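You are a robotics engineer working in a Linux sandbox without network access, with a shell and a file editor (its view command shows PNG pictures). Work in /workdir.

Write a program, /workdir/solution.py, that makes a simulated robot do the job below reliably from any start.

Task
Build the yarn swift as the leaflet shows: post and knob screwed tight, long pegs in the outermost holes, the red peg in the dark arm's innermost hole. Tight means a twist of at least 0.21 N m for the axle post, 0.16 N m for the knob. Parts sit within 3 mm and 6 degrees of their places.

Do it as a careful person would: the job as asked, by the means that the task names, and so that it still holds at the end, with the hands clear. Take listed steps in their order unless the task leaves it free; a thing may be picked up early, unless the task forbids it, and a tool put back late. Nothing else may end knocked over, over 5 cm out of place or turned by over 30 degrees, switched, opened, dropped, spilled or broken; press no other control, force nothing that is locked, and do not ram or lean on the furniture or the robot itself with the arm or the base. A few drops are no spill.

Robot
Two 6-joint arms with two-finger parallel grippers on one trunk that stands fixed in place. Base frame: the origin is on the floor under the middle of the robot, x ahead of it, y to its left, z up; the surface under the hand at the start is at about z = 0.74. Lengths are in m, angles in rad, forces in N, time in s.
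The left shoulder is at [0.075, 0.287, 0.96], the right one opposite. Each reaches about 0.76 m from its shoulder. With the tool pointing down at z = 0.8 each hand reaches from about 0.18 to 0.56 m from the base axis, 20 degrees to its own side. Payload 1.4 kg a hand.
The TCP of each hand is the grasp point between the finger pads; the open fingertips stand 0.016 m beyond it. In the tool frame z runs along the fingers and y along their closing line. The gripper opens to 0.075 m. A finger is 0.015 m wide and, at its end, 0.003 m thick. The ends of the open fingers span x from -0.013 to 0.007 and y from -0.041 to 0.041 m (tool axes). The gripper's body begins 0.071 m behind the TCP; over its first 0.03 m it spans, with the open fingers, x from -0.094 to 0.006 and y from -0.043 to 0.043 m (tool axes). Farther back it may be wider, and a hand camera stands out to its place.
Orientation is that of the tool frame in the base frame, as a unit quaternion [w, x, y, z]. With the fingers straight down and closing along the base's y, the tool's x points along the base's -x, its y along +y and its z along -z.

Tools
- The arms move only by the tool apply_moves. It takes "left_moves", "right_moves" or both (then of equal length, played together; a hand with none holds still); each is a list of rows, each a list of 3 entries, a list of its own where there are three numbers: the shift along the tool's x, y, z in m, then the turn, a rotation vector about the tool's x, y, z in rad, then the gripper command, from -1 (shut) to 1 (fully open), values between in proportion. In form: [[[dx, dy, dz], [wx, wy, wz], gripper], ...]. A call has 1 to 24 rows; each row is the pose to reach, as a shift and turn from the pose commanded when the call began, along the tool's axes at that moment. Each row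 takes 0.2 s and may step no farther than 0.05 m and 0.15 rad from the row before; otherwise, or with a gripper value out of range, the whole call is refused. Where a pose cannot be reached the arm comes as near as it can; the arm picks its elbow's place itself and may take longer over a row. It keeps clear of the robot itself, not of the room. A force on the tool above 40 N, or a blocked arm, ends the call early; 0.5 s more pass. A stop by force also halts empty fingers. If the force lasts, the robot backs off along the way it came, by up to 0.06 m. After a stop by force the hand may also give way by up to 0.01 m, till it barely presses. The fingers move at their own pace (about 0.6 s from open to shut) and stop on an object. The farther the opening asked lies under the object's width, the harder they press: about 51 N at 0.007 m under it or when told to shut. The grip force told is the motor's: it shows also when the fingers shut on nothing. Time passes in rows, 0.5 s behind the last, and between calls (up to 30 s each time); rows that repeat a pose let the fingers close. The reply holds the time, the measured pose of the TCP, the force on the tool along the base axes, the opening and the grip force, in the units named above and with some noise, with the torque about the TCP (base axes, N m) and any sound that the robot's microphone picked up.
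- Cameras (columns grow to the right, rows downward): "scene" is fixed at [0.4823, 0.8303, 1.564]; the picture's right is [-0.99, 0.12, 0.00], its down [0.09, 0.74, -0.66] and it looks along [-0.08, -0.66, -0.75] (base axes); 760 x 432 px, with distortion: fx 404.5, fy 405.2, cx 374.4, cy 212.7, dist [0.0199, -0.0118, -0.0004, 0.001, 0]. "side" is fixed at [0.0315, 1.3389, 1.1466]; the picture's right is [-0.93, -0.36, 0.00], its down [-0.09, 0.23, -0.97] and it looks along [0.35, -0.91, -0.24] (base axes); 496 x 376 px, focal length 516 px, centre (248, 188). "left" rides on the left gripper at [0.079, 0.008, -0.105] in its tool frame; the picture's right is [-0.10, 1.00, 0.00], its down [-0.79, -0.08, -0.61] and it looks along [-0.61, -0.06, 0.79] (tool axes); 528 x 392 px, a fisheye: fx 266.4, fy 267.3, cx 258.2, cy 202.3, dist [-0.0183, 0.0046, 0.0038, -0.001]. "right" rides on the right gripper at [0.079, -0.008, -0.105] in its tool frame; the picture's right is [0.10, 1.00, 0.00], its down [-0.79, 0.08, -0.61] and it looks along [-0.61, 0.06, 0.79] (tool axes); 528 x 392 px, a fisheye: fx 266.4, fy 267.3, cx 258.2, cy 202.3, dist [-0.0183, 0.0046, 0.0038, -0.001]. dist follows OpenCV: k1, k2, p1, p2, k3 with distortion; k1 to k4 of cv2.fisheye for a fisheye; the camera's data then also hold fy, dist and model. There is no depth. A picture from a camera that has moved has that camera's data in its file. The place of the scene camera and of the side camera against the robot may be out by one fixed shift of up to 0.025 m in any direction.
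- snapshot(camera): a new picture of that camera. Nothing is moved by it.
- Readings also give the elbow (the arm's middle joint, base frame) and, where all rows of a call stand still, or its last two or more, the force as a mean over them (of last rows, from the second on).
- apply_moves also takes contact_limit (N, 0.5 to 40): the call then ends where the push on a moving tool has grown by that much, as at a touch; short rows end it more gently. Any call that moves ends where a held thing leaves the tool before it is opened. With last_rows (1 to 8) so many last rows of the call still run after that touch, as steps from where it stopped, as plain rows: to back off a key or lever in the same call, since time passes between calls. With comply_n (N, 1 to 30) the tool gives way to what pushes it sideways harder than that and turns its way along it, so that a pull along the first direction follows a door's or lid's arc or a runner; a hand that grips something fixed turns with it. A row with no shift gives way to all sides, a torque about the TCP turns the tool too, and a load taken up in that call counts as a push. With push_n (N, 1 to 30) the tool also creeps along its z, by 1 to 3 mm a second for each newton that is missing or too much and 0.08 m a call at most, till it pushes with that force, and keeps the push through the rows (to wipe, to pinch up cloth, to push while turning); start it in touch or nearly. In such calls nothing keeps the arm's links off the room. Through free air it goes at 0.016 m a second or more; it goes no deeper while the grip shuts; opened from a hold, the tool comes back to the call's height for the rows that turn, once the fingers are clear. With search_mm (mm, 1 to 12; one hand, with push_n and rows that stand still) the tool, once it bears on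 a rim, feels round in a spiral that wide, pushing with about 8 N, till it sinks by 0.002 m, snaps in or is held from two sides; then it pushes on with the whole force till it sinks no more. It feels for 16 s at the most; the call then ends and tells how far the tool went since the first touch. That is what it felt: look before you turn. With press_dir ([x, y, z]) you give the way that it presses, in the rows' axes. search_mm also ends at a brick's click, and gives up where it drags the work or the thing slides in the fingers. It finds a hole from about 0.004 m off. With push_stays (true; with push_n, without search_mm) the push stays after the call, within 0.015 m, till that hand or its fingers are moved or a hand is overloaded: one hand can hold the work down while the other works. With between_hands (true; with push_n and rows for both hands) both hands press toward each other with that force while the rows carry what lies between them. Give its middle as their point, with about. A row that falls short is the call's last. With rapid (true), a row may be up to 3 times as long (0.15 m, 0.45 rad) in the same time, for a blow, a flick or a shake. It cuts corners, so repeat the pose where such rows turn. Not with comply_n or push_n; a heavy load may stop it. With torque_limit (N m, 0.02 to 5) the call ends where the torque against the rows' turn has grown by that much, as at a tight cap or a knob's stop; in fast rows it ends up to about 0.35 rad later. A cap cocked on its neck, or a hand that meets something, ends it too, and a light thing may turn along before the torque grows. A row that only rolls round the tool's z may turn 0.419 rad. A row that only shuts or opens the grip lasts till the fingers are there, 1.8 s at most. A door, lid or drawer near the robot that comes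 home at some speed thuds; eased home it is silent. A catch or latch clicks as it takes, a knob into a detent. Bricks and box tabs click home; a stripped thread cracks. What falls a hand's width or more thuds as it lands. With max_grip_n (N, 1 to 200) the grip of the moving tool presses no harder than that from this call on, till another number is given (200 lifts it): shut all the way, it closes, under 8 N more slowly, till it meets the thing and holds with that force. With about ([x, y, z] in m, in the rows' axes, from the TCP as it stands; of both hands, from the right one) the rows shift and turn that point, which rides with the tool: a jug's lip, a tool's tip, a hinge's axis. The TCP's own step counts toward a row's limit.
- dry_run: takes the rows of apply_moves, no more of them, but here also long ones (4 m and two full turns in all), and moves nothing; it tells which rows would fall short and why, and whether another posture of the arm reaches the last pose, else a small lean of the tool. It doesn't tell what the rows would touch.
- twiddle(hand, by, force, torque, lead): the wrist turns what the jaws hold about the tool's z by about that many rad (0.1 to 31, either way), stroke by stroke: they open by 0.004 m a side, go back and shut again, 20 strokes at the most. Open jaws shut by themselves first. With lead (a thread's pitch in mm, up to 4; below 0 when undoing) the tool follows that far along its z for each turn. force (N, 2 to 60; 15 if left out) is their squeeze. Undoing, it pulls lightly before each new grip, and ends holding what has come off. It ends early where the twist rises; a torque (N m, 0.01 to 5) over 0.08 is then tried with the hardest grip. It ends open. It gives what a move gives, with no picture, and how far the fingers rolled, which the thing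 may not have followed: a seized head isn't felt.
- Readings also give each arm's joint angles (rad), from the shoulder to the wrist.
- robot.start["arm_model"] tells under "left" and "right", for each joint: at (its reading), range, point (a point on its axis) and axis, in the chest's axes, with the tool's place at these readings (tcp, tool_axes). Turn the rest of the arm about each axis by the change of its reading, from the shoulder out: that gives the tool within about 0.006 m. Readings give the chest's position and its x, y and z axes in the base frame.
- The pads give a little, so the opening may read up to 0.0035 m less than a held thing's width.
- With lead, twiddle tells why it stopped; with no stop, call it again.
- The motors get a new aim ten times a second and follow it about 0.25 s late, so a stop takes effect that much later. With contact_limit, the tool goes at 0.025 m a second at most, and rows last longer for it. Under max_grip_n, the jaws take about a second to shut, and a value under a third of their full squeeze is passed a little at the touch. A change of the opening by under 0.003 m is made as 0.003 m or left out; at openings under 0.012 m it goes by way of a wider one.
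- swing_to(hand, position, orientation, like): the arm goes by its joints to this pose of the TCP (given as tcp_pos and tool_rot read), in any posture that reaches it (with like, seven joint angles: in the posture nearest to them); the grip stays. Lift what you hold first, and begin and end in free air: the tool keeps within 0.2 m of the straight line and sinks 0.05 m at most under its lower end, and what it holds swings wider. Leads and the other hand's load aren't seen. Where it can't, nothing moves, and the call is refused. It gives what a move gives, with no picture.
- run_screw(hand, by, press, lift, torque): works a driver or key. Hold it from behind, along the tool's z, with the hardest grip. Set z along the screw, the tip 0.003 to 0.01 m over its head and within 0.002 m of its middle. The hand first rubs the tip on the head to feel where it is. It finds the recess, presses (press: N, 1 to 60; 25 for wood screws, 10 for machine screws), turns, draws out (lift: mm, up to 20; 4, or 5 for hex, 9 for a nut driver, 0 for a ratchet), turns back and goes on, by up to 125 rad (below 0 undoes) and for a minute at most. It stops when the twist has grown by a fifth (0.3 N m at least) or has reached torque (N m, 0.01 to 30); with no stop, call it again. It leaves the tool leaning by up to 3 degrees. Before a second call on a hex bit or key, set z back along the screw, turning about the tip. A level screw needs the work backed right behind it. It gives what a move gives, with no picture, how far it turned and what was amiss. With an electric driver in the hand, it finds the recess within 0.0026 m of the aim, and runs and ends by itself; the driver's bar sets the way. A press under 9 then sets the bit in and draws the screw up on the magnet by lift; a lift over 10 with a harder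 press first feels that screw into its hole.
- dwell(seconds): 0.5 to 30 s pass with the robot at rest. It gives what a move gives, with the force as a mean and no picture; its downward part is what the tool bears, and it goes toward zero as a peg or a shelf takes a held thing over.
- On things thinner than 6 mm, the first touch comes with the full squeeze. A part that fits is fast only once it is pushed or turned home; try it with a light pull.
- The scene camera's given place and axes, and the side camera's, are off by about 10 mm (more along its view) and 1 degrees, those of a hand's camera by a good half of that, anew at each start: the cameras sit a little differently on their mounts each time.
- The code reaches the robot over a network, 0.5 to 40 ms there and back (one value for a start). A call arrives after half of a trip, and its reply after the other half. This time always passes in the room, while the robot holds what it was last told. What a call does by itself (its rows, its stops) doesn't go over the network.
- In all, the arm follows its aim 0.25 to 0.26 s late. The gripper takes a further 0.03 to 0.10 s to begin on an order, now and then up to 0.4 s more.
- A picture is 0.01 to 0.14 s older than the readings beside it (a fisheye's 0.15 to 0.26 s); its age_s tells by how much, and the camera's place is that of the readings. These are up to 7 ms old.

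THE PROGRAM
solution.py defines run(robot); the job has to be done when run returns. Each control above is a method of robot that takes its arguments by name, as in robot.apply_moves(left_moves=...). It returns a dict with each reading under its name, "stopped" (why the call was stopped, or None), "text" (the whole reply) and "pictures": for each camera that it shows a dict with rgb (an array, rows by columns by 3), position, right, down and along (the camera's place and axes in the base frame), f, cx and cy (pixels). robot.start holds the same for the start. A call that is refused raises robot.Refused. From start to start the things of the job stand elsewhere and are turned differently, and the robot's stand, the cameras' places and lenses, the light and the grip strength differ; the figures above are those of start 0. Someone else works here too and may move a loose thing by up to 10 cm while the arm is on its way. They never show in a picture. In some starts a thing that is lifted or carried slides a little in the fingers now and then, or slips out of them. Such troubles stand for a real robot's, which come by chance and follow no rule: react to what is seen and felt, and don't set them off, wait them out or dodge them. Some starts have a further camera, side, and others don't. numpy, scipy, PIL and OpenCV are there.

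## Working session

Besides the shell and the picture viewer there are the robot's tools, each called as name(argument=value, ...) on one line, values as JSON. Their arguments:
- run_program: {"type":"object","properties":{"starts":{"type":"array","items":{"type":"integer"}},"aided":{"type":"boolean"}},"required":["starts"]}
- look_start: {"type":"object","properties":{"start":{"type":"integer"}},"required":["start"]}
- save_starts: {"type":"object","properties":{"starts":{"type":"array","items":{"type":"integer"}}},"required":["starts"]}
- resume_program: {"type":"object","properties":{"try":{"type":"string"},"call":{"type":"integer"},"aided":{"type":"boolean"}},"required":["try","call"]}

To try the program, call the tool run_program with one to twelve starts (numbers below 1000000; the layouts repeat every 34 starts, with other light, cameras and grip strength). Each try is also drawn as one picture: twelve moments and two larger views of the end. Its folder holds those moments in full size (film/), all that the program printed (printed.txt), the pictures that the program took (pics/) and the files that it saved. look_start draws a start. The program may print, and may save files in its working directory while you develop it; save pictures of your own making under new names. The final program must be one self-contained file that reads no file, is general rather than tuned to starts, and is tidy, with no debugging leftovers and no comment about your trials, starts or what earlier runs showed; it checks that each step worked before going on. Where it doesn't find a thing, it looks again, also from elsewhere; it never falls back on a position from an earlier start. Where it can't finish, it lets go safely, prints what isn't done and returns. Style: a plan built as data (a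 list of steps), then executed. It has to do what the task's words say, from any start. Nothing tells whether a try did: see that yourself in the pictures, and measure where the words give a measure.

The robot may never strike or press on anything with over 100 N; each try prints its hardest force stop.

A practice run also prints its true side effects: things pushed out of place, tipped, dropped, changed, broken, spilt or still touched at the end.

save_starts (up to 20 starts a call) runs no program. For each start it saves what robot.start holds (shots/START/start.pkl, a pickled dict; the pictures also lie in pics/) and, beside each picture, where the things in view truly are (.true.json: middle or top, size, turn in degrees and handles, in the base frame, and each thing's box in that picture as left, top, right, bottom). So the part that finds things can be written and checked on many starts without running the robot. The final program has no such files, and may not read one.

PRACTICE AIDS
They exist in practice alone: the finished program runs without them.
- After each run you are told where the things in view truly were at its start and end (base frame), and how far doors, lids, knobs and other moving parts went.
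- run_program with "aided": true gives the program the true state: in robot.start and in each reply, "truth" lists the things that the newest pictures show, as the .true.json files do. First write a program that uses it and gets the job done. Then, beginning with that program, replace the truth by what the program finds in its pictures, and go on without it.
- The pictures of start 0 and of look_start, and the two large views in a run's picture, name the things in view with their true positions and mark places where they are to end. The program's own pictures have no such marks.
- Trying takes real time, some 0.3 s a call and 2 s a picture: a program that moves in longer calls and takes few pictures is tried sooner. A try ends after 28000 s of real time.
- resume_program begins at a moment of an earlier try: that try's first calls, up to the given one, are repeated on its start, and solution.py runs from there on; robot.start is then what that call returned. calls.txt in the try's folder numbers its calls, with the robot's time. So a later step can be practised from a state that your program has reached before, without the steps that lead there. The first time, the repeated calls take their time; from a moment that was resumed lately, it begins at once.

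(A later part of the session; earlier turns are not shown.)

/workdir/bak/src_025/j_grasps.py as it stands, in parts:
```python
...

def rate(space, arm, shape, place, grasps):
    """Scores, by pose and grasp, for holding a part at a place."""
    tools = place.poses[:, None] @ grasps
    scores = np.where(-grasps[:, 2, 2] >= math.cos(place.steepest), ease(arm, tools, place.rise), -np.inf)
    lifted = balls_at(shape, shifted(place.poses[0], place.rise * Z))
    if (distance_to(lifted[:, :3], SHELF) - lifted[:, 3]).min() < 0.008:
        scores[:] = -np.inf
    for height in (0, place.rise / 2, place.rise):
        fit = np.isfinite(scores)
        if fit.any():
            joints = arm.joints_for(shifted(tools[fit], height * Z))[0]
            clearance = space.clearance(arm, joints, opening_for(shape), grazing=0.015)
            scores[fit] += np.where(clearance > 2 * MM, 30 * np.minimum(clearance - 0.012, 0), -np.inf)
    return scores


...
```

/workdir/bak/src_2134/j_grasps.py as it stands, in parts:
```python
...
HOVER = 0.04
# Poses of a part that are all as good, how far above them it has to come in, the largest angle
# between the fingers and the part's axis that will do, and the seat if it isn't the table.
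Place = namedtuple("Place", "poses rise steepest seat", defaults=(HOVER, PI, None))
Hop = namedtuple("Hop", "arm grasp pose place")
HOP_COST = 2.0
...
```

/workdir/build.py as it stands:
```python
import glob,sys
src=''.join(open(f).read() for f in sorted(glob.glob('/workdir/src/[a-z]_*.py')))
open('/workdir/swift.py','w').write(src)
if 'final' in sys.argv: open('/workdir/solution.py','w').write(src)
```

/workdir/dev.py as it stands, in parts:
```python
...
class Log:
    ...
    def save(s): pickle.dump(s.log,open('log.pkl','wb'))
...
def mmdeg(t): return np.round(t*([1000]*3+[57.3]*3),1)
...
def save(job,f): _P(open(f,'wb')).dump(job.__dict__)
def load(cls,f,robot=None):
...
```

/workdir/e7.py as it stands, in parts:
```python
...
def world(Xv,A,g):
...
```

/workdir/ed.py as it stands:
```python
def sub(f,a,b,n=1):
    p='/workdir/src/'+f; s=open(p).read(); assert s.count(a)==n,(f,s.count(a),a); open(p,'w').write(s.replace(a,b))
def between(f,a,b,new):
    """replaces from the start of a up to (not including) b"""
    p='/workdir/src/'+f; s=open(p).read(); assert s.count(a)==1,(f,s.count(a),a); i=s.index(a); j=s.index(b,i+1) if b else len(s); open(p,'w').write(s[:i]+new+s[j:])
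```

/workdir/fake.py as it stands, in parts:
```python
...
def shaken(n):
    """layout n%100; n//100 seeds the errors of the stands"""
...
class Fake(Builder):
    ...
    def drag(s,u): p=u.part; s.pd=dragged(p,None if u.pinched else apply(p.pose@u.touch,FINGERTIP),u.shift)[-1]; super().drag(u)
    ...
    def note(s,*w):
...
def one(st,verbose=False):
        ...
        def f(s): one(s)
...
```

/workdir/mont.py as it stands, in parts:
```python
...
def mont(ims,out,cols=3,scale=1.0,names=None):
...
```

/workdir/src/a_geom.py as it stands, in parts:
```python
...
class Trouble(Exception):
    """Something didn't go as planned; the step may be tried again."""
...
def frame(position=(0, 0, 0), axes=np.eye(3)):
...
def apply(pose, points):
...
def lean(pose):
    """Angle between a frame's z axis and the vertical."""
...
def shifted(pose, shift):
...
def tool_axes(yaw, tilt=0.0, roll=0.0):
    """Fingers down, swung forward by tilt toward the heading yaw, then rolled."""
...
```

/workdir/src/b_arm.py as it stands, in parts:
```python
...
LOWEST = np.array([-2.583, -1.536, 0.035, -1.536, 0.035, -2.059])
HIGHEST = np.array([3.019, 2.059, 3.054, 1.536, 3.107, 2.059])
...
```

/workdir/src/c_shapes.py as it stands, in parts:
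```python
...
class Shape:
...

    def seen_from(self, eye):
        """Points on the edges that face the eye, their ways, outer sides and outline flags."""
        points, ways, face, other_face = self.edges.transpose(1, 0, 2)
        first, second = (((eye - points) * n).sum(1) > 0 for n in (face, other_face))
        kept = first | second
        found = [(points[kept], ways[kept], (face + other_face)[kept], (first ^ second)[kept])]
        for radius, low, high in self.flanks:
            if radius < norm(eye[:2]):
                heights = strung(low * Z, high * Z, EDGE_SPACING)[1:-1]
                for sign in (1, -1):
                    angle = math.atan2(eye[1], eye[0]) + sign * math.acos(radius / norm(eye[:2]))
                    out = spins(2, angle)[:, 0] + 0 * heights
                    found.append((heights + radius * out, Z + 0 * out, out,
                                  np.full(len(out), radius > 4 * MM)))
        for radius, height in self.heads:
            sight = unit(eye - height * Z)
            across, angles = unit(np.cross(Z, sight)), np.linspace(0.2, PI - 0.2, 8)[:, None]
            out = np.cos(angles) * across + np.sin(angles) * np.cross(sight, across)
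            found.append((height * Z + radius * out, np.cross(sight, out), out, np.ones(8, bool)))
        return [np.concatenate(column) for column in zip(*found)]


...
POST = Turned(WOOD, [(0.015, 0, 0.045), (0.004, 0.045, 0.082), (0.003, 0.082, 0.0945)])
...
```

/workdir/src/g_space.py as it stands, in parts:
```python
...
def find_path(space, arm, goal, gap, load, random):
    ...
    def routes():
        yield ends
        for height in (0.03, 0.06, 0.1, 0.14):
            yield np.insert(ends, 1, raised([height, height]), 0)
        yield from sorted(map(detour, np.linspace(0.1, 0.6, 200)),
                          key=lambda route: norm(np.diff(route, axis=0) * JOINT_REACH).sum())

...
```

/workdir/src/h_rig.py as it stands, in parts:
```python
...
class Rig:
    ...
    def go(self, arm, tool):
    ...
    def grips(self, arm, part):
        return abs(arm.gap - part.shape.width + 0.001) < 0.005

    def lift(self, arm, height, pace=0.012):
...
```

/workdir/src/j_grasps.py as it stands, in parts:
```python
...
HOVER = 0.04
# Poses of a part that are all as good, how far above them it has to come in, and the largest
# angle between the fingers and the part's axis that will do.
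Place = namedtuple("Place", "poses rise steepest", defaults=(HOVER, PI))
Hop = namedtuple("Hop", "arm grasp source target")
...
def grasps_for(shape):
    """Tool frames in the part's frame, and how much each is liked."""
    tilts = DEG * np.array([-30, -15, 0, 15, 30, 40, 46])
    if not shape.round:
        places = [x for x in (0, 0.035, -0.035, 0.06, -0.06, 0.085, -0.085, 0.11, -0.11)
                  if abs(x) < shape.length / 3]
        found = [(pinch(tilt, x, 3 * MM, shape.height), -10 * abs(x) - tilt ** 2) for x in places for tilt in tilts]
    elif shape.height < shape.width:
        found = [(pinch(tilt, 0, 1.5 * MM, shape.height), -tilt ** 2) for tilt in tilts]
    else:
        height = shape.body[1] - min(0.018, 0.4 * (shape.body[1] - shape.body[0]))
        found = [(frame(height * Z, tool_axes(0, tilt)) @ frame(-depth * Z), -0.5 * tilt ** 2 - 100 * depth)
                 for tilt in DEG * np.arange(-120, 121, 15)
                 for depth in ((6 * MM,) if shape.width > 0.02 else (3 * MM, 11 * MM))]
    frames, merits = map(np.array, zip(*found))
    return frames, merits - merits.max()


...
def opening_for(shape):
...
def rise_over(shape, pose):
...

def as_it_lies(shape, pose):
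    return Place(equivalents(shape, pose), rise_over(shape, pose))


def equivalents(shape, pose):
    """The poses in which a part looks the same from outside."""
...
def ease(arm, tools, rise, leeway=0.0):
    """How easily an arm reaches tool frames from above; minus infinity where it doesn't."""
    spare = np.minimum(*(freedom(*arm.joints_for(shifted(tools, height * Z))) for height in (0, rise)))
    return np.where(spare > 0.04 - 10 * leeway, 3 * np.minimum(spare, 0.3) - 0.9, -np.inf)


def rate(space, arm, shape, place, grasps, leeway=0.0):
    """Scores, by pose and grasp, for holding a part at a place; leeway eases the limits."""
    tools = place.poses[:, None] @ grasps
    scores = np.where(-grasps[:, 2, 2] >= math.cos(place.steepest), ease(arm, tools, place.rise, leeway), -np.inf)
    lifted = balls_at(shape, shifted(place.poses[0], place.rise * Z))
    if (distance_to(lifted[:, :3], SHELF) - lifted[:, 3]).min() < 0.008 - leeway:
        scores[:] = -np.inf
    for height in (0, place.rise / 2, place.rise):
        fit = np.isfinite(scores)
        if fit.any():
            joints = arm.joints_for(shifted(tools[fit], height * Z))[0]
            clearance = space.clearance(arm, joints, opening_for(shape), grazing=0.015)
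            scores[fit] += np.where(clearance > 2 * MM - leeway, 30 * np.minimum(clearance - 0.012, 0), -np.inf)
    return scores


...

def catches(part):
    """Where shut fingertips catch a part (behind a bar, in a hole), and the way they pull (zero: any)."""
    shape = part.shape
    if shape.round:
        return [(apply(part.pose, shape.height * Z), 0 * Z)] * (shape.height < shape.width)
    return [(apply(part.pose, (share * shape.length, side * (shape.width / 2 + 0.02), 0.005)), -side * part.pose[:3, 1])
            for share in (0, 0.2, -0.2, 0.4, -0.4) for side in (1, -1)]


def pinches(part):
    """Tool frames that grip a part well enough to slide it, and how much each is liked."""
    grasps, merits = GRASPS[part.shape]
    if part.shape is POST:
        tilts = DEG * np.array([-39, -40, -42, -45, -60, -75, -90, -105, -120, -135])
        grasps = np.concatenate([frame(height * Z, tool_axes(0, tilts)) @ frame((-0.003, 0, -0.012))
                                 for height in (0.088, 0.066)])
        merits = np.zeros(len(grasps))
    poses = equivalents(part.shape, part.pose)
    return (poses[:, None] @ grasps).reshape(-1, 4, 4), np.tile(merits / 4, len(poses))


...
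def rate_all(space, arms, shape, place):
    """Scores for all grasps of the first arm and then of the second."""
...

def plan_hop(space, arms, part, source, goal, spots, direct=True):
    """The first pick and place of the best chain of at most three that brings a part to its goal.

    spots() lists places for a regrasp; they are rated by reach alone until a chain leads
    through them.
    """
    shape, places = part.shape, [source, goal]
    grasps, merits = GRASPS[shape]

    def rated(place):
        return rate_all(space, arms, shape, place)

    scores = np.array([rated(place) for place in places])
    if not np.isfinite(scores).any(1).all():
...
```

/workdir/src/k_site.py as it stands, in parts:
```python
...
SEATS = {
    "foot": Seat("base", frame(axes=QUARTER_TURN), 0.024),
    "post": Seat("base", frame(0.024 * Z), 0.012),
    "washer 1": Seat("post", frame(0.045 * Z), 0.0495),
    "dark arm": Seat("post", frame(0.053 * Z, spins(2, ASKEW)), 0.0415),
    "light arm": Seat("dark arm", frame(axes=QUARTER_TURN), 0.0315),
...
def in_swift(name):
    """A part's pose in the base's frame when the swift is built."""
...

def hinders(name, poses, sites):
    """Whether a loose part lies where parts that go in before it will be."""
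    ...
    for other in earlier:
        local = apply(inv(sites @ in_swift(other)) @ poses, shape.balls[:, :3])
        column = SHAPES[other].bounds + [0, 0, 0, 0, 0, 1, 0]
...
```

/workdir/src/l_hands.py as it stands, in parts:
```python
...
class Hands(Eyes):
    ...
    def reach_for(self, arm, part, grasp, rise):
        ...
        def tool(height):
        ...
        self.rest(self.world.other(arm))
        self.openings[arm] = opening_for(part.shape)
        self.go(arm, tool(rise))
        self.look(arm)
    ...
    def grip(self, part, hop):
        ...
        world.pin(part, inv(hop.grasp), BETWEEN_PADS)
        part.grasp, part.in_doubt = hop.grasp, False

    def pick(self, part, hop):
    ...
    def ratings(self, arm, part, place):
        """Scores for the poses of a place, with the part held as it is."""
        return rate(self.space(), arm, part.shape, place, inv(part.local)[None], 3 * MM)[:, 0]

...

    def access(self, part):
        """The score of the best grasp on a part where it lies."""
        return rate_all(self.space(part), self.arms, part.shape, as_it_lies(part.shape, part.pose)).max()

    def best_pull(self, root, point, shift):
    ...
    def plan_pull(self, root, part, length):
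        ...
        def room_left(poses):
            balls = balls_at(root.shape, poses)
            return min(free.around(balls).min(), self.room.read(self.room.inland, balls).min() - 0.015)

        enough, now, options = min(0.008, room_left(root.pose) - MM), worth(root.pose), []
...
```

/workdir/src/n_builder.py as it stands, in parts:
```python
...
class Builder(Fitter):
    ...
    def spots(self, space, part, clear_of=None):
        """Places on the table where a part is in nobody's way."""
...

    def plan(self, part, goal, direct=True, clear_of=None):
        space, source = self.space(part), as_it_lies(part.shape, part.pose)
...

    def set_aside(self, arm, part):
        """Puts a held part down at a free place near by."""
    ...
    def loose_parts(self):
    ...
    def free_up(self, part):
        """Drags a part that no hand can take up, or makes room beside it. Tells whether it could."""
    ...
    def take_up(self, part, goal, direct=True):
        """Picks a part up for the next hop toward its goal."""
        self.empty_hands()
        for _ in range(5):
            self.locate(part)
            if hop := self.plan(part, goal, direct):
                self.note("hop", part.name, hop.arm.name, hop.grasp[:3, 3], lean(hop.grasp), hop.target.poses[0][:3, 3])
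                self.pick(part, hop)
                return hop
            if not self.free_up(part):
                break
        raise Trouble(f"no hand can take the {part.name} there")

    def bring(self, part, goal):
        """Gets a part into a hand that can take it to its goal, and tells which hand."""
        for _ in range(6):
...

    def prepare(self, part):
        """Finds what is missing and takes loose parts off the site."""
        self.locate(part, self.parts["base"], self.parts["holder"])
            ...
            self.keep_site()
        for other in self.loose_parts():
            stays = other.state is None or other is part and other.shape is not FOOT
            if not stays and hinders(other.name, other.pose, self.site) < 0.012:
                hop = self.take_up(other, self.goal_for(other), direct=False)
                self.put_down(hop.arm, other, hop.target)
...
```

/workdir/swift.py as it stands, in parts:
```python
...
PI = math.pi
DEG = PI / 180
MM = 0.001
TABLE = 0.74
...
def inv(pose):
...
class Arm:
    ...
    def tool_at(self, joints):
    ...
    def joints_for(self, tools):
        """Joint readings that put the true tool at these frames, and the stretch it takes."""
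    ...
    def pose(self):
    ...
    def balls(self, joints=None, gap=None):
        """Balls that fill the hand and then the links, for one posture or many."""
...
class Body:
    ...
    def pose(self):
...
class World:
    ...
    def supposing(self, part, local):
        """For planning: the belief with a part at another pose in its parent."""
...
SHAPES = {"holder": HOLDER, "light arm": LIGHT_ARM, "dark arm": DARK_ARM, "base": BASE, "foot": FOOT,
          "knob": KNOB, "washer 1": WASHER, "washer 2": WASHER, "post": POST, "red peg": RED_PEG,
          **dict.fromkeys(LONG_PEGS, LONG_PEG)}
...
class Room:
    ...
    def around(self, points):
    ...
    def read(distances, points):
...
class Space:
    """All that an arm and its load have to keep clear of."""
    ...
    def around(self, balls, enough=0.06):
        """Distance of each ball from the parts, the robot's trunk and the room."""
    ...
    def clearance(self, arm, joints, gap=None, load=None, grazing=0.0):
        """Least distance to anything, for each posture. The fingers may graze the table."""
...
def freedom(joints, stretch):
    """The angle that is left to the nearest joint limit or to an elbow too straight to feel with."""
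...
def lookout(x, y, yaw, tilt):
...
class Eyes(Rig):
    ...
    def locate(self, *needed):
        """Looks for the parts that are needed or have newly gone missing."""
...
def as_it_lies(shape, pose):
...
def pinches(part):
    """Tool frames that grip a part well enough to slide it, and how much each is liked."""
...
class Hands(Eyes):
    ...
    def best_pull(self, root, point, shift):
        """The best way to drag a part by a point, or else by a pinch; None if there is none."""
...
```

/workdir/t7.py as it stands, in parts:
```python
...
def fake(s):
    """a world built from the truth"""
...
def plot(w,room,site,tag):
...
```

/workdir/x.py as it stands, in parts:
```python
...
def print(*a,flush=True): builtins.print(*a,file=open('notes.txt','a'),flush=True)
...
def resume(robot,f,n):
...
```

```bash
cd /workdir; export OMP_NUM_THREADS=1; cat > q.py <<'E'
from fake import *
j=one('027_start2'); p=j.parts['post']; arm=j.world.arms['right']; g,m=GRASPS[POST]
print(LOWEST,HIGHEST)
for sh in ([0,0,0],[0,-.045,0],[0,-.09,0],[.078,-.045,0]):
  with j.world.supposing(p,shifted(p.pose,np.array(sh))):
    space=j.space(p); pl=as_it_lies(POST,p.pose); T=(pl.poses[:,None]@g).reshape(-1,4,4); q,st=arm.joints_for(T); cl=space.clearance(arm,q,.05,grazing=.015)
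    print(sh)
    for i in range(len(T)):
        if lean(T[i])>2.2: print('  ',i,round(lean(T[i])/DEG),q[i],round(freedom(q,st)[i],2),round(cl[i]*1e3))
E
python3 q.py 2>&1 | sed 's/np.float64//g' | cut -c1-230; sed -n 1,25p src/b_arm.py; sed -n 48,107p src/b_arm.py
```

```text
027_start2 2s site [0.4  0.13] 15 hops 2 aside 0 drag 0 sweeps 0 span [] holes [] [] FAIL screw the axle post tight: no hand can take the post there
[-2.583 -1.536  0.035 -1.536  0.035 -2.059] [3.019 2.059 3.054 1.536 3.107 2.059]
[0, 0, 0]
   0 150 [ 0.172  0.847  1.796  0.939  1.78  -0.405] 0.54 -21
   1 165 [ 0.12   0.623  2.051  0.658  1.684 -0.496] 0.45 -30
   2 180 [ 0.045  0.425  2.291  0.385  1.557 -0.584] 0.21 -17
   3 165 [-0.058  0.268  2.512  0.114  1.393 -0.671] -0.01 -4
   4 150 [-0.196  0.186  2.707 -0.168  1.182 -0.755] -0.21 2
   5 135 [-0.366  0.233  2.862 -0.495  0.924 -0.831] -0.36 -3
   28 135 [-0.7    0.656  2.872 -0.661  0.805  1.903] -0.37 -47
   29 150 [-0.533  0.376  2.855 -0.356  1.085  2.032] -0.35 -27
   30 165 [-0.35   0.23   2.75  -0.029  1.344  2.178] -0.25 -5
   31 180 [-0.183  0.241  2.581  0.279  1.56   2.329] -0.27 -4
   32 165 [-0.048  0.361  2.37   0.577  1.722  2.481] -0.42 -10
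   33 150 [0.053 0.545 2.133 0.878 1.835 2.628] -0.57 -17
[0, -0.045, 0]
   0 150 [ 0.044  0.829  1.831  0.893  1.839 -0.522] 0.56 -17
   1 165 [-0.021  0.614  2.067  0.632  1.717 -0.634] 0.43 -21
   2 180 [-0.113  0.43   2.282  0.388  1.559 -0.743] 0.22 -13
   3 165 [-0.237  0.292  2.472  0.162  1.361 -0.85 ] 0.03 -23
   4 150 [-0.393  0.229  2.628 -0.052  1.12  -0.958] -0.13 -23
   5 135 [-0.57   0.273  2.735 -0.257  0.842 -1.071] -0.24 -30
   28 135 [-0.878  0.629  2.697 -0.29   0.78   1.658] -0.2 -50
   29 150 [-0.731  0.414  2.714 -0.149  1.053  1.812] -0.21 -45
   30 165 [-0.554  0.285  2.654  0.059  1.321  1.97 ] -0.15 -35
   31 180 [-0.378  0.276  2.528  0.296  1.562  2.134] -0.08 -25
   32 165 [-0.224  0.37   2.352  0.554  1.758  2.305] -0.25 -6
   33 150 [-0.104  0.537  2.139  0.834  1.902  2.479] -0.42 -20
[0, -0.09, 0]
   0 150 [-0.086  0.822  1.837  0.855  1.895 -0.645] 0.56 -15
   1 165 [-0.161  0.62   2.053  0.615  1.746 -0.773] 0.45 -18
   2 180 [-0.266  0.453  2.242  0.405  1.561 -0.896] 0.26 -23
   3 165 [-0.401  0.338  2.399  0.224  1.338 -1.016] 0.1 -25
   4 150 [-0.561  0.296  2.516  0.076  1.079 -1.14 ] -0.02 -45
   5 135 [-0.732  0.345  2.578 -0.029  0.799 -1.281] -0.08 -45
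   28 135 [-1.003  0.661  2.509 -0.011  0.781  1.484] -0.01 -50
   29 150 [-0.876  0.475  2.553  0.032  1.042  1.645] -0.05 -50
   30 165 [-0.717  0.356  2.529  0.154  1.31   1.802] -0.03 -45
   31 180 [-0.546  0.331  2.442  0.327  1.564  1.966] 0.06 -45
   32 165 [-0.388  0.4    2.301  0.54   1.786  2.141] -0.08 -35
   33 150 [-0.255  0.544  2.116  0.794  1.96   2.329] -0.27 6
[0.078, -0.045, 0]
   0 150 [ 0.037  1.056  1.347  1.146  1.842 -0.528] 0.36 -37
   1 165 [-0.016  0.828  1.649  0.835  1.715 -0.629] 0.49 -15
   2 180 [-0.087  0.64   1.91   0.549  1.559 -0.717] 0.59 -17
   3 165 [-0.179  0.499  2.137  0.278  1.371 -0.792] 0.36 2
   4 150 [-0.291  0.421  2.33   0.009  1.15  -0.851] 0.17 2
   5 135 [-0.415  0.427  2.483 -0.279  0.902 -0.886] 0.02 -25
   28 135 [-0.634  0.674  2.529 -0.398  0.822  1.99 ] -0.03 -45
   29 150 [-0.527  0.517  2.481 -0.128  1.086  2.039] 0.02 -45
   30 165 [-0.404  0.448  2.371  0.142  1.337  2.123] -0.06 -24
   31 180 [-0.28   0.474  2.206  0.419  1.561  2.232] -0.17 3
   32 165 [-0.17   0.581  1.993  0.711  1.748  2.359] -0.3 -18
   33 150 [-0.08   0.752  1.738  1.026  1.892  2.502] -0.44 -17


# ---------------------------------------------------------------- the robot's build

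SIDES = {"left": 1, "right": -1}
UPPER_ARM, FOREARM, CRANK = 0.264, math.hypot(0.245, 0.06), math.atan2(0.06, 0.245)
WRIST_DROP = 0.074
WRIST_TO_TCP = np.array([0.044, 0, 0.1663])
LOWEST = np.array([-2.583, -1.536, 0.035, -1.536, 0.035, -2.059])
HIGHEST = np.array([3.019, 2.059, 3.054, 1.536, 3.107, 2.059])
JOINT_STIFFNESS = np.array([80, 75, 70, 9, 9, 9])
FULL_GAP = 0.075
SHELF = np.array([-0.04, 0, 0.8275, 0.2, 0.45, 0.0275, 0])
MAST = np.array([-0.05, 0, 1.3, 0.11, 0.11, 0.6, 0])
MOUNTS = {
    1: frame((0.0793, 0.008, -0.105), rot([-0.4964, -0.5476, 1.6013])),
    -1: frame((0.0793, -0.008, -0.105), rot([-0.5335, -0.4841, 1.4150])),
}
# Outline of the two fingers as a hand's camera sees it: x, distance behind the pad, z.
FINGER_OUTLINES = MM * np.array([
    [[-79.9, 4.17, -68.2], [-17.5, -0.13, 0.33], [-4.33, -0.23, 14.64], [7.66, 0.87, 16.46],
     [6.54, 7.13, -12.78], [6.47, 24.38, -53.98], [6.1, 25.15, -62.8]],
    [[-65.8, 3.33, -52.4], [-12.8, -0.1, 6.02], [1.98, -0.08, 16.02], [6.48, 2.2, 16.09],
     [6.18, 7.61, -12.46], [5.66, 23.65, -50.02], [4.05, 24.89, -67.3]]])
# Balls that fill a finger (y counts from its pad) and the rest of a hand: x, y, z, radius.
    def link(length, angle):
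        return length * (np.sin(angle)[..., None] * out + np.cos(angle)[..., None] * Z)

    slope = shoulder + elbow + pitch - PI
    root = np.array([0.06, 0.3 * side, 0.96]) + 0 * out
    points = [root - 0.06 * Z, root + 0.02 * out]
    points.append(points[-1] + link(UPPER_ARM, shoulder))
    points.append(points[-1] + link(FOREARM, shoulder + elbow - CRANK))
    points += [points[-1] - link(WRIST_DROP, slope)] * 2
    pitched = plane @ spins(1, slope)
    yawed = pitched @ spins(0, side * (yaw - PI / 2))
    axes = yawed @ spins(2, side * roll) @ DOWN
    ways = [-side * plane[..., 2]] + [plane[..., 1]] * 3
    ways += [side * pitched[..., 0], side * yawed[..., 2]]
    return (frame(points[-1] + axes @ WRIST_TO_TCP, axes),
            np.stack(points, -2), np.stack(ways, -2))


def backward(side, tools):
    """Joint angles for tool frames, and the cosine of the elbow's bend (over 1: too far)."""
    wrist = apply(tools, -WRIST_TO_TCP) - [0.06, 0.3 * side, 0.96]
    bearing = np.arctan2(wrist[..., 1], wrist[..., 0])
    axes = spins(2, -bearing) @ tools[..., :3, :3]
    yaw = np.arcsin(np.clip(axes[..., 1, 2], -1, 1))
    slope = np.arctan2(-axes[..., 0, 2], -axes[..., 2, 2])
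    out = norm(wrist[..., :2]) - 0.02 + WRIST_DROP * np.sin(slope)
    up = wrist[..., 2] + WRIST_DROP * np.cos(slope)
    stretch = (out ** 2 + up ** 2 - UPPER_ARM ** 2 - FOREARM ** 2) / (2 * UPPER_ARM * FOREARM)
    bend = np.arccos(np.clip(stretch, -1, 1))
    shoulder = np.arctan2(out, up) - np.arctan2(FOREARM * np.sin(bend),
                                                UPPER_ARM + FOREARM * np.cos(bend))
    rest = spins(0, -yaw) @ spins(1, -slope) @ axes @ DOWN
    joints = [-side * bearing, shoulder, bend + CRANK, slope + PI - shoulder - bend - CRANK,
              PI / 2 + side * yaw, side * np.arctan2(rest[..., 1, 0], rest[..., 0, 0])]
    return np.stack(joints, -1), stretch


def along_links(points, table):
    return np.stack([points[..., i, :] * (1 - share) + points[..., i + 1, :] * share
                     for i, share, _ in table], -2)


def gravity_torques(side, joints):
    tools, points, ways = forward(side, joints)
    centres = np.concatenate([along_links(points, LINK_MASSES),
                              apply(tools, [[-0.039, 0, -0.086]])], -2)
    weights = 9.81 * np.array([mass for _, _, mass in LINK_MASSES] + [0.6])
    borne = np.arange(5) + 1 >= np.arange(6)[:, None]
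    levers = ((centres[..., None, :, :] - points[..., None, :]) * (borne * weights)[..., None]).sum(-2)
    return (ways * np.cross(levers, -Z)).sum(-1)


def joint_jacobian(side, joints):
    tool, points, ways = forward(side, joints)
    return np.r_[np.cross(ways, tool[:3, 3] - points).T, ways.T]


def hand_balls(gap):
    finger = FINGER_BALLS + [0, gap / 2, 0, 0]
    return np.r_[finger, finger * [1, -1, 1, 1], BODY_BALLS]
```

```bash
cd /workdir; export OMP_NUM_THREADS=1; grep -h '\] down\|\] drag ' runs/027_start6/notes.txt; cat > e13.py <<'E'
from ed import *
sub('c_shapes.py','''    def seen_from(self, eye):''','''    def width_at(self, grasp):
        height = apply(grasp, 0.01 * Z)[2]
        return next((2 * radius for radius, low, high in self.flanks if low <= height <= high), self.width)

    def seen_from(self, eye):''')
sub('h_rig.py',"        return abs(arm.gap - part.shape.width + 0.001) < 0.005\n","        width = part.shape.width_at(part.grasp)\n        return abs(arm.gap - width + 0.001) < min(0.005, 0.6 * width)\n")
sub('l_hands.py',"        self.openings[arm] = opening_for(part.shape)\n        self.go(arm, tool(rise))","        part.grasp, self.openings[arm] = grasp, opening_for(part.shape)\n        self.go(arm, tool(rise))")
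sub('l_hands.py',"        part.grasp, part.in_doubt = hop.grasp, False\n","")
sub('j_grasps.py','''    frames, merits = map(np.array, zip(*found))
''','''    if shape is POST:
        found += [(frame(height * Z, tool_axes(0, tilt)) @ frame(MM * np.array([-3, 0, -12])), -3 - 0.2 * tilt ** 2)
                  for height, tilts in ((0.066, (-45, -75, -90, -105, -120)), (0.088, (-39, -40, -42, -45, -60, -90)))
                  for tilt in DEG * np.array(tilts)]
    frames, merits = map(np.array, zip(*found))
''')
between('j_grasps.py',"    if part.shape is POST:\n        tilts","    poses = equivalents(part.shape, part.pose)","")
sub('j_grasps.py','''# Poses of a part that are all as good, how far above them it has to come in, and the largest
# angle between the fingers and the part's axis that will do.
Place = namedtuple("Place", "poses rise steepest", defaults=(HOVER, PI))''','''# Poses of a part that are all as good, how far above them it has to come in, the largest angle
# between the fingers and the part's axis that will do, and by how much the margins are eased.
Place = namedtuple("Place", "poses rise steepest leeway", defaults=(HOVER, PI, 0.0))
LEEWAY = 3 * MM''')
sub('j_grasps.py','''def rate(space, arm, shape, place, grasps, leeway=0.0):
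    """Scores, by pose and grasp, for holding a part at a place; leeway eases the limits."""
    tools = place.poses[:, None] @ grasps
''','''def rate(space, arm, shape, place, grasps):
    """Scores, by pose and grasp, for holding a part at a place."""
    tools, leeway = place.poses[:, None] @ grasps, place.leeway
''')
sub('j_grasps.py','''def as_it_lies(shape, pose):
    return Place(equivalents(shape, pose), rise_over(shape, pose))''','''def as_it_lies(shape, pose, leeway=0.0):
    return Place(equivalents(shape, pose), rise_over(shape, pose), leeway=leeway)''')
sub('l_hands.py',"rate(self.space(), arm, part.shape, place, inv(part.local)[None], 3 * MM)[:, 0]","rate(self.space(), arm, part.shape, place._replace(leeway=LEEWAY), inv(part.local)[None])[:, 0]")
sub('l_hands.py','''    def access(self, part):
        """The score of the best grasp on a part where it lies."""
        return rate_all(self.space(part), self.arms, part.shape, as_it_lies(part.shape, part.pose)).max()
''','''    def access(self, part, space=None, leeway=0.0):
        """The score of the best grasp on a part where it lies."""
        place = as_it_lies(part.shape, part.pose, leeway)
        return rate_all(space or self.space(part), self.arms, part.shape, place).max()
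''')
sub('l_hands.py','''            return min(free.around(balls).min(), self.room.read(self.room.inland, balls).min() - 0.015)
''','''            return min(free.around(balls).min(), self.room.read(self.room.inland, balls.mean(-2)).min() - 0.025)
''')
sub('j_grasps.py','''def plan_hop(space, arms, part, source, goal, spots, direct=True):
    """The first pick and place of the best chain of at most three that brings a part to its goal.

    spots() lists places for a regrasp; they are rated by reach alone until a chain leads
    through them.
    """''','''def plan_hop(space, later, arms, part, source, goal, spots, direct):
    """The first pick and place of the best chain of at most three that brings a part to its goal.

    The source lies in space, all other places in the later one. spots() lists places for a
    regrasp; they are rated by reach alone until a chain leads through them.
    """''')
sub('j_grasps.py',"        return rate_all(space, arms, shape, place)\n","        return rate_all(space if place is source else later, arms, shape, place)\n")
between('k_site.py',"def hinders(name, poses, sites):","        local = apply(",'''def bars_before(name):
    """The long parts that are in place by the time a part is put in."""
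    order = ["base", *SEATS, name]
    return [other for other in order[:order.index(name)] if not SHAPES[other].round]


def hinders(name, poses, sites):
    """How far a loose part lies from where the parts that go in before it will be."""
    shape, gap = SHAPES[name], np.inf
    for other in bars_before(name):
''')
between('n_builder.py',"    def plan(self, part, goal","    def set_aside(",'''    def later_space(self, part):
        """What is in the way now, and the bars that are still to go in before a part."""
        space = self.space(part)
        space.things += [(SHAPES[name], self.site @ in_swift(name))
                         for name in bars_before(part.name) if self.parts[name].parent is None]
        return space

    def plan(self, part, goal, direct=True, clear_of=None, leeway=0.0):
        space, source = self.space(part), as_it_lies(part.shape, part.pose, leeway)
        if part.name in SEATS and part.parent:
            source = source._replace(rise=SEATS[part.name].depth + 0.02)
        return plan_hop(space, self.later_space(part), self.arms, part, source, goal,
                        lambda: self.spots(space, part, clear_of), direct)

''')
between('n_builder.py',"        for _ in range(5):\n            self.locate(part)","    def bring(",'''        for _ in range(5):
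            self.locate(part)
            if (hop := self.plan(part, goal, direct)) or not self.free_up(part):
                break
        hop = hop or self.plan(part, goal, direct, leeway=LEEWAY)
        if hop is None:
            raise Trouble(f"no hand can take the {part.name} there")
        self.note("hop", part.name, hop.arm.name, hop.grasp[:3, 3], lean(hop.grasp), hop.target.poses[0][:3, 3])
        self.pick(part, hop)
        return hop

''')
between('n_builder.py',"        for other in self.loose_parts():\n            stays","                hop = self.take_up(other",'''        for other in self.loose_parts():
            if other is not part and other.state is not None and self.badly_placed(other):
''')
sub('n_builder.py','''    def prepare(self, part):
        """Finds what is missing and takes loose parts off the site."""''','''    def badly_placed(self, part):
        """Whether a loose part lies on the site, or the swift would shut it in."""
        return (hinders(part.name, part.pose, self.site) < 0.012
                or self.access(part, self.later_space(part), -LEEWAY) == -np.inf < self.access(part, None, -LEEWAY))

    def prepare(self, part):
        """Finds what is missing and takes loose parts out of the way."""''')
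E
python3 e13.py; python3 build.py; python3 fake.py 027_start2 104 106 109
```

```text
[29] drag post right [-0.011  0.     0.094] 2.356 [-0.078 -0.045  0.   ] True
[35] down [-1.   0.5 -5.5  0.2  0.2  0.3] [-1.6  0.3  0.6] 0.006
106 3s site [0.4  0.14] -165 hops 3 aside 0 drag 0 sweeps 0 span [] holes [] [] FAIL screw the axle post tight: no hand can take the post there
104 13s site [0.42 0.15] -15 hops 16 aside 0 drag 0 sweeps 3 span [3.9, 3.9] holes [-0.1, -0.3, -0.4, -0.4, -0.4] [] ok
109 23s site [0.4  0.18] -165 hops 17 aside 0 drag 3 sweeps 2 span [3.7, 3.7] holes [-0.0, -0.1, -0.2, -0.4, -6.1] [] okmultiprocessing.pool.RemoteTraceback: 
"""
Traceback (most recent call last):
  File "/workdir/fake.py", line 62, in f
    def f(s): one(s)
              ~~~^^^
  File "/workdir/fake.py", line 50, in one
    try: getattr(j,step.action)(*step.arguments)
         ~~~~~~~~~~~~~~~~~~~~~~^^^^^^^^^^^^^^^^^
  File "/workdir/swift.py", line 2451, in set_out
    self.put_down(self.bring(base, goal), base, goal)
                  ~~~~~~~~~~^^^^^^^^^^^^
  File "/workdir/swift.py", line 2394, in bring
    if part.parent in self.arms and firmly_held(part) and self.ratings(part.parent, part, goal).max() > -np.inf:
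                                    ~~~~~~~~~~~^^^^^^
  File "/workdir/swift.py", line 1856, in firmly_held
    return not part.in_doubt and (slid < 0.008 or part.name in IN_HOLDER)
               ^^^^^^^^^^^^^
AttributeError: 'Body' object has no attribute 'in_doubt'
"""

The above exception was the direct cause of the following exception:

Traceback (most recent call last):
  File "/workdir/fake.py", line 63, in <module>
    Pool(2).map(f,[arg(a) for a in sys.argv[1:]] or range(34),1)
    ~~~~~~~~~~~^^^^^^^^^^^^^^^^^^^^^^^^^^^^^^^^^^^^^^^^^^^^^^^^^
AttributeError: 'Body' object has no attribute 'in_doubt'
```

```bash
cd /workdir; export OMP_NUM_THREADS=1; echo "Body.in_doubt=False; Body.grasp=None" >> dev.py; python3 - <<'E'
from ed import *
sub('j_grasps.py',"spare > 0.04 - 10 * leeway","spare > 0.04 * (1 - leeway / LEEWAY)")
E
python3 build.py; python3 fake.py 027_start2 106; timeout 560 python3 fake.py $(seq 200 233) 2>&1 | grep -v 'holes \[[-0-9., ]*\] \[\] ok' | cut -c1-220
```

```text
106 17s site [0.39 0.14] -165 hops 17 aside 0 drag 0 sweeps 3 span [3.9, 3.9] holes [-0.3, -0.3, -0.5, -0.5, -0.3] [] ok
027_start2 22s site [0.39 0.13] 15 hops 16 aside 0 drag 0 sweeps 5 span [3.9, 3.9] holes [-0.3, -0.5, -0.5, -0.5, -0.5] [] ok
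204 2s site [0.41 0.15] -15 hops 2 aside 1 drag 0 sweeps 0 span [] holes [] [] FAIL screw the axle post tight: no hand can take the post there
206 2s site [0.39 0.14] -165 hops 3 aside 0 drag 0 sweeps 0 span [] holes [] [] FAIL screw the axle post tight: no hand can take the post there
211 25s site [0.4  0.17] 0 hops 18 aside 0 drag 0 sweeps 3 span [3.9, 3.9] holes [-0.4, -0.4, -0.4, -0.4, -0.6] [] FAIL press the red peg into it: no free way for the left arm
```

```bash
cd /workdir; export OMP_NUM_THREADS=1; cat > q.py <<'E'
from fake import *
for s,n in ((204,'post'),(206,'post')):
    j=one(s); p=j.parts[n]; print(p.pose[:3,3],p.pose[:3,2]); print(*j.log[-3:],sep='\n')
    print('shift',(shaken(s)[0].parts['holder'].pose-fake(s%100)[0].parts['holder'].pose)[:2,3],[mmdeg(a.state[0])[:2] for a in j.arms])
    tools,sc=pinches(p)
    for space in (j.space(p),Space(j.room,[],[(a,a.joints_for(lookout(*RESTS[a.name]))[0]) for a in j.arms])):
      for arm in j.arms:
        q,st=arm.joints_for(tools); sp=np.minimum(freedom(q,st),freedom(*arm.joints_for(shifted(tools,HOVER*Z)))); cl=space.clearance(arm,q,opening_for(p.shape),grazing=.015)
        k=np.argsort(-np.minimum(sp/10,cl))[:4]
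        print(arm.name,[(i,round(lean(tools[i])/DEG),round(sp[i],2),round(st[i],3),round(cl[i]*1e3)) for i in k])
E
python3 q.py 2>&1 | sed 's/np.float64//g;s/np.int64//g' | cut -c1-230; python3 fake.py 211 2>&1 | tail -32 | cut -c1-170
```

```text
204 3s site [0.41 0.15] -15 hops 2 aside 1 drag 0 sweeps 0 span [] holes [] [] FAIL screw the axle post tight: no hand can take the post there
[0.21  0.173 0.755] [0.616 0.788 0.   ]
('hop', 'base', 'left', array([-0.004, -0.   ,  0.019]), 3.141592653589793, array([0.415, 0.155, 0.74 ]))
('hop', 'foot', 'left', array([-0.064,  0.   ,  0.019]), 3.141592653589793, array([0.414, 0.155, 0.74 ]))
('aside', 'washer 1')
shift [0.008 0.001] [array([16.7, 10.3]), array([-15.7,  -7.7])]
left [((40), 150, (0.05), (-0.604), -5), ((39), 135, (0.2), (-0.459), -5), ((41), 165, (-0.08), (-0.704), 4), ((18), 165, (-0.14), (-0.741), -11)]
right [((41), 165, (-0.11), (1.863), -4), ((42), 180, (-0.08), (1.344), -16), ((43), 165, (0.11), (0.854), -27), ((40), 150, (-0.31), (2.379), -19)]
left [((39), 135, (0.2), (-0.459), 8), ((40), 150, (0.05), (-0.604), 18), ((41), 165, (-0.08), (-0.704), 9), ((18), 165, (-0.14), (-0.741), -11)]
right [((41), 165, (-0.11), (1.863), -4), ((42), 180, (-0.08), (1.344), -16), ((43), 165, (0.11), (0.854), -27), ((40), 150, (-0.31), (2.379), -19)]
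206 3s site [0.39 0.14] -165 hops 3 aside 0 drag 0 sweeps 0 span [] holes [] [] FAIL screw the axle post tight: no hand can take the post there
[ 0.82  -0.121  0.755] [-0.966 -0.259  0.   ]
('hop', 'washer 1', 'left', array([-0.   ,  0.   ,  0.018]), 3.141592653589793, array([ 0.28, -0.08,  0.74]))
('hop', 'base', 'left', array([ 0.004, -0.   ,  0.019]), 3.1415926325163688, array([0.395, 0.14 , 0.74 ]))
('hop', 'foot', 'left', array([-0.064, -0.   ,  0.019]), 3.141592653589793, array([0.395, 0.14 , 0.74 ]))
shift [ 0.006 -0.001] [array([10.3,  3.4]), array([-9.7, -3.6])]
left [((1), 165, (-0.08), (5.079), -6), ((5), 135, (-0.08), (2.914), 6), ((22), 129, (-0.08), (2.384), 6), ((23), 130, (-0.08), (2.408), 8)]
right [((5), 135, (-0.08), (1.717), 4), ((4), 150, (-0.08), (2.272), -3), ((26), 150, (-0.08), (1.696), 20), ((25), 135, (-0.08), (1.177), 10)]
left [((1), 165, (-0.08), (5.079), -6), ((5), 135, (-0.08), (2.914), 14), ((22), 129, (-0.08), (2.384), 6), ((23), 130, (-0.08), (2.408), 8)]
right [((5), 135, (-0.08), (1.717), 17), ((4), 150, (-0.08), (2.272), -3), ((26), 150, (-0.08), (1.696), 20), ((22), 129, (-0.08), (1.009), 7)]
hop washer 2 left [-0.    -0.     0.018] 3.141592653589793 [0.28 0.48 0.74]
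hop base left [-0.004  0.     0.019] 3.141592653589793 [0.405 0.17  0.74 ]
hop foot left [ 0.039 -0.     0.02 ] 2.617993877991493 [0.404 0.17  0.74 ]
hop post left [-0.006  0.     0.029] 1.8325957145940461 [0.301 0.551 0.755]
hop post left [-0.004  0.     0.031] 2.356194490192345 [0.28 0.56 0.74]
hop post left [-0.     0.     0.033] 3.1415926202697837 [0.404 0.17  0.764]
hop washer 1 left [-0.    -0.     0.017] 3.1415926325163688 [0.404 0.169 0.809]
hop dark arm left [-0.003 -0.     0.019] 3.1415926325163688 [0.404 0.169 0.817]
hop light arm left [0.032 0.    0.019] 3.141592653589793 [0.404 0.169 0.817]
hop washer 2 left [-0.    -0.     0.018] 3.141592653589793 [0.404 0.169 0.837]
hop knob right [0.002 0.003 0.019] 2.617993877991494 [ 0.28 -0.04  0.74]
hop knob left [-0.003  0.     0.018] 3.141592653589793 [0.404 0.169 0.846]
holes [np.float64(-0.6), np.float64(-0.6), np.float64(-0.5), np.float64(-0.4)]
hop long peg 1 right [-0.001 -0.     0.087] 2.617993877991494 [ 0.469 -0.01   0.82 ]
holes [np.float64(-0.5), np.float64(-0.5), np.float64(-0.4), np.float64(-0.4)]
rotor -89.99997667407628
sweep -89.99997667407628 left dark arm [-0.113  0.     0.019] 1.6331375391537628
rotor 2.513608187472797
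hop long peg 2 right [-0.001 -0.     0.087] 2.617993877991494 [ 0.461 -0.012  0.82 ]
holes [np.float64(-0.6), np.float64(-0.6), np.float64(-0.6), np.float64(-0.4)]
rotor -87.4863903254015
sweep -87.4863903254015 left light arm [ 0.113 -0.     0.019] 1.5700313879337802
rotor 2.5129491122225165
hop long peg 3 right [-0.001 -0.     0.087] 2.617993877991494 [ 0.461 -0.012  0.82 ]
holes [np.float64(-1.5), np.float64(-0.9), np.float64(-0.6), np.float64(-0.4)]
rotor -87.48705615440556
sweep -87.48705615440556 left dark arm [ 0.113 -0.     0.019] 1.5700393628777707
rotor 2.512951774720513
hop long peg 4 right [-0.001 -0.     0.087] 2.617993877991494 [ 0.461 -0.012  0.82 ]
holes [np.float64(-1.1), np.float64(-0.9), np.float64(-0.7), np.float64(-0.6)]
hop red peg left [-0.002  0.001  0.04 ] 2.3561944901923444 [0.381 0.241 0.82 ]
211 28s site [0.4  0.17] 0 hops 18 aside 0 drag 0 sweeps 3 span [3.9, 3.9] holes [-0.4, -0.4, -0.4, -0.4, -0.6] [] FAIL press the red peg into it: no free way for the lef
```

```bash
cd /workdir; export OMP_NUM_THREADS=1; python3 - <<'E'
from ed import *
sub('n_builder.py',"== -np.inf < self.access(part, None, -LEEWAY))","== -np.inf < self.access(part))")
E
python3 build.py; cat > q.py <<'E'
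from fake import *
import swift
fp=swift.find_path
def spy(space,arm,goal,gap,load,random):
    try: return fp(space,arm,goal,gap,load,random)
    except Trouble:
        print([f.name for f in traceback.extract_stack()[-6:-1]],load and load.name,arm.joints,goal,arm.pose[:3,3],arm.tool_at(goal)[:3,3],space.clearance(arm,np.array([arm.joints,goal]),gap,load))
        for k in range(4):
            try: fp(space,arm,goal,gap,load,random); print('ok')
            except Trouble: print('no')
        for h in (0,.01,.02,.03,.04,.06,.1):
            q=arm.joints_for(shifted(arm.tool_at(np.array([arm.joints,goal])),h*Z))[0]; print(h,space.clearance(arm,q,gap,load),q[0])
        raise
swift.find_path=spy
j=one(211); mont([plot(j.world,j.room,j.site,'211')],'v/a.png',1,1.5)
E
python3 q.py | cut -c1-330; python3 fake.py 204 104
```

```text
['plug', 'enter', 'approach', 'go', 'go_to'] red peg [ 1.162  0.884  1.244  0.275  1.261 -0.318] [0.455 0.244 1.96  0.923 2.365 1.53 ] [ 0.256 -0.256  0.844] [0.38  0.239 0.902] [0.007 0.025]
ok
ok
no
no
0 [0.007 0.025] [ 1.162  0.884  1.244  0.275  1.261 -0.318]
0.01 [0.001 0.035] [ 1.162  0.87   1.228  0.304  1.261 -0.318]
0.02 [-0.002  0.045] [ 1.162  0.858  1.21   0.335  1.261 -0.319]
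0.03 [-0.004  0.055] [ 1.161  0.846  1.19   0.367  1.261 -0.319]
0.04 [-0.006  0.06 ] [ 1.161  0.836  1.168  0.399  1.261 -0.319]
0.06 [-0.011  0.06 ] [ 1.161  0.819  1.117  0.467  1.26  -0.319]
0.1 [-0.023  0.06 ] [ 1.16   0.806  0.982  0.616  1.26  -0.32 ]
211 34s site [0.4  0.17] 0 hops 18 aside 0 drag 0 sweeps 3 span [3.9, 3.9] holes [-0.4, -0.4, -0.4, -0.4, -0.6] [] FAIL press the red peg into it: no free way for the left arm
204 14s site [0.41 0.16] -15 hops 16 aside 0 drag 0 sweeps 3 span [3.9, 3.9] holes [-0.1, -0.3, -0.4, -0.5, -0.4] [] ok
104 14s site [0.42 0.15] -15 hops 16 aside 0 drag 0 sweeps 3 span [3.9, 3.9] holes [-0.1, -0.3, -0.4, -0.4, -0.4] [] ok
```

```bash
cd /workdir; export OMP_NUM_THREADS=1; python3 - <<'E'
from ed import *
sub('g_space.py',"np.linspace(0.1, 0.6, 200)","np.linspace(0.1, 0.6, 500)")
between('j_grasps.py',"def catches(part):","    return [(apply(part.pose, (share",'''def catches(part):
    """Where shut fingertips catch a part, and the way they pull there (zero: any).

    That is behind a bar, in a disc's hole, or on the tip of a lying part, which they press down.
    """
    shape = part.shape
    if shape.round and shape.height < shape.width:
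        return [(apply(part.pose, shape.height * Z), 0 * Z)]
    if shape.round:
        tip = apply(part.pose, (shape.height - 0.012) * Z)
        return [(np.r_[tip[:2], TABLE + 0.005], part.pose[:3, 2])] * (lean(part.pose) > PI / 4)
''')
E
python3 build.py; python3 fake.py 206 | grep -E 'drag|site'; cat > solution.py <<'E'
from x import *
def run(robot):
    L,j=resume(robot,'027_start6/s2',28); p=j.parts['post']; j.hub=j.site[:3,3]
    (point,way),=catches(p); pull=j.best_pull(p,point,0.08*way*[1,1,0]); j.note('pull',lean(p.pose@pull.touch),freedom(*pull.arm.joints_for(p.pose@pull.touch)))
    try: j.drag(pull); j.note(p.pose[:3,3],j.access(p))
    finally: L.save()
E
```

```text
drag post right [-0.002  0.001  0.093] 2.2689280275926285 [-0.039 -0.022  0.   ] False
206 18s site [0.39 0.14] -165 hops 17 aside 0 drag 1 sweeps 3 span [3.9, 3.9] holes [-0.3, -0.3, -0.5, -0.5, -0.3] [] ok
```

resume_program(try="027_start6", call=28, aided=true)

```text
start 6: the program crashed; ended at 64 s after 0 calls; force stops 0; side effects: none; picture: runs/028_start6/film.png
truly, at the start (base frame, m): swift base middle [0.489, 0.213, 0.758], turned -177.0 degrees; cross foot middle [0.439, 0.033, 0.752], turned -2.0 degrees; glide washer middle [0.647, -0.007, 0.744], turned 75.0 degrees; glide washer middle [0.398, 0.128, 0.744], turned 49.0 degrees; dark arm middle [0.497, 0.314, 0.75], turned 172.0 degrees; light arm middle [0.542, 0.639, 0.75], turned -176.0 degrees; long peg middle [0.382, -0.166, 0.803], turned -81.0 degrees; long peg middle [0.436, -0.158, 0.803], turned -81.0 degrees; long peg middle [0.491, -0.15, 0.803], turned -81.0 degrees; long peg middle [0.545, -0.142, 0.803], turned -81.0 degrees; short peg middle [0.328, -0.175, 0.779], turned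 -81.0 degrees; axle post middle [0.768, -0.132, 0.755], turned -165.0 degrees; knob middle [0.665, 0.095, 0.75], turned 31.0 degrees; peg holder middle [0.436, -0.158, 0.751], turned -81.0 degrees
truly, at the end (base frame, m): swift base middle [0.489, 0.213, 0.758], turned -177.0 degrees; cross foot middle [0.439, 0.033, 0.752], turned -2.0 degrees; glide washer middle [0.647, -0.007, 0.744], turned 75.0 degrees; glide washer middle [0.398, 0.128, 0.744], turned 49.0 degrees; dark arm middle [0.497, 0.314, 0.75], turned 172.0 degrees; light arm middle [0.542, 0.639, 0.75], turned -176.0 degrees; long peg middle [0.382, -0.166, 0.803], turned -81.0 degrees; long peg middle [0.436, -0.158, 0.803], turned -81.0 degrees; long peg middle [0.491, -0.15, 0.803], turned -81.0 degrees; long peg middle [0.545, -0.142, 0.803], turned -81.0 degrees; short peg middle [0.328, -0.175, 0.779], turned -81.0 degrees; axle post middle [0.768, -0.132, 0.755], turned -165.0 degrees; knob middle [0.665, 0.095, 0.75], turned 31.0 degrees; peg holder middle [0.436, -0.158, 0.751], turned -81.0 degrees
Traceback (most recent call last):
  File "solution.py", line 1, in <module>
    from x import *
ModuleNotFoundError: No module named 'x'
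```

```bash
cd /workdir; sed -i "1i import sys; sys.path.insert(0,'/workdir')" solution.py; cat solution.py
```

```text
import sys; sys.path.insert(0,'/workdir')
from x import *
def run(robot):
    L,j=resume(robot,'027_start6/s2',28); p=j.parts['post']; j.hub=j.site[:3,3]
    (point,way),=catches(p); pull=j.best_pull(p,point,0.08*way*[1,1,0]); j.note('pull',lean(p.pose@pull.touch),freedom(*pull.arm.joints_for(p.pose@pull.touch)))
    try: j.drag(pull); j.note(p.pose[:3,3],j.access(p))
    finally: L.save()
```

resume_program(try="027_start6", call=28, aided=true)

```text
start 6: the program crashed; ended at 64 s after 0 calls; force stops 0; side effects: none; picture: runs/029_start6/film.png
truly, at the start (base frame, m): swift base middle [0.489, 0.213, 0.758], turned -177.0 degrees; cross foot middle [0.439, 0.033, 0.752], turned -2.0 degrees; glide washer middle [0.647, -0.007, 0.744], turned 75.0 degrees; glide washer middle [0.398, 0.128, 0.744], turned 49.0 degrees; dark arm middle [0.497, 0.314, 0.75], turned 172.0 degrees; light arm middle [0.542, 0.639, 0.75], turned -176.0 degrees; long peg middle [0.382, -0.166, 0.803], turned -81.0 degrees; long peg middle [0.436, -0.158, 0.803], turned -81.0 degrees; long peg middle [0.491, -0.15, 0.803], turned -81.0 degrees; long peg middle [0.545, -0.142, 0.803], turned -81.0 degrees; short peg middle [0.328, -0.175, 0.779], turned -81.0 degrees; axle post middle [0.768, -0.132, 0.755], turned -165.0 degrees; knob middle [0.665, 0.095, 0.75], turned 31.0 degrees; peg holder middle [0.436, -0.158, 0.751], turned -81.0 degrees
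truly, at the end (base frame, m): swift base middle [0.489, 0.213, 0.758], turned -177.0 degrees; cross foot middle [0.439, 0.033, 0.752], turned -2.0 degrees; glide washer middle [0.647, -0.007, 0.744], turned 75.0 degrees; glide washer middle [0.398, 0.128, 0.744], turned 49.0 degrees; dark arm middle [0.497, 0.314, 0.75], turned 172.0 degrees; light arm middle [0.542, 0.639, 0.75], turned -176.0 degrees; long peg middle [0.382, -0.166, 0.803], turned -81.0 degrees; long peg middle [0.436, -0.158, 0.803], turned -81.0 degrees; long peg middle [0.491, -0.15, 0.803], turned -81.0 degrees; long peg middle [0.545, -0.142, 0.803], turned -81.0 degrees; short peg middle [0.328, -0.175, 0.779], turned -81.0 degrees; axle post middle [0.768, -0.132, 0.755], turned -165.0 degrees; knob middle [0.665, 0.095, 0.75], turned 31.0 degrees; peg holder middle [0.436, -0.158, 0.751], turned -81.0 degrees
Traceback (most recent call last):
  File "solution.py", line 5, in run
    (point,way),=catches(p); pull=j.best_pull(p,point,0.08*way*[1,1,0]); j.note('pull',lean(p.pose@pull.touch),freedom(*pull.arm.joints_for(p.pose@pull.touch)))
                                                                                                   ^^^^^^^^^^
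AttributeError: 'NoneType' object has no attribute 'touch'
```

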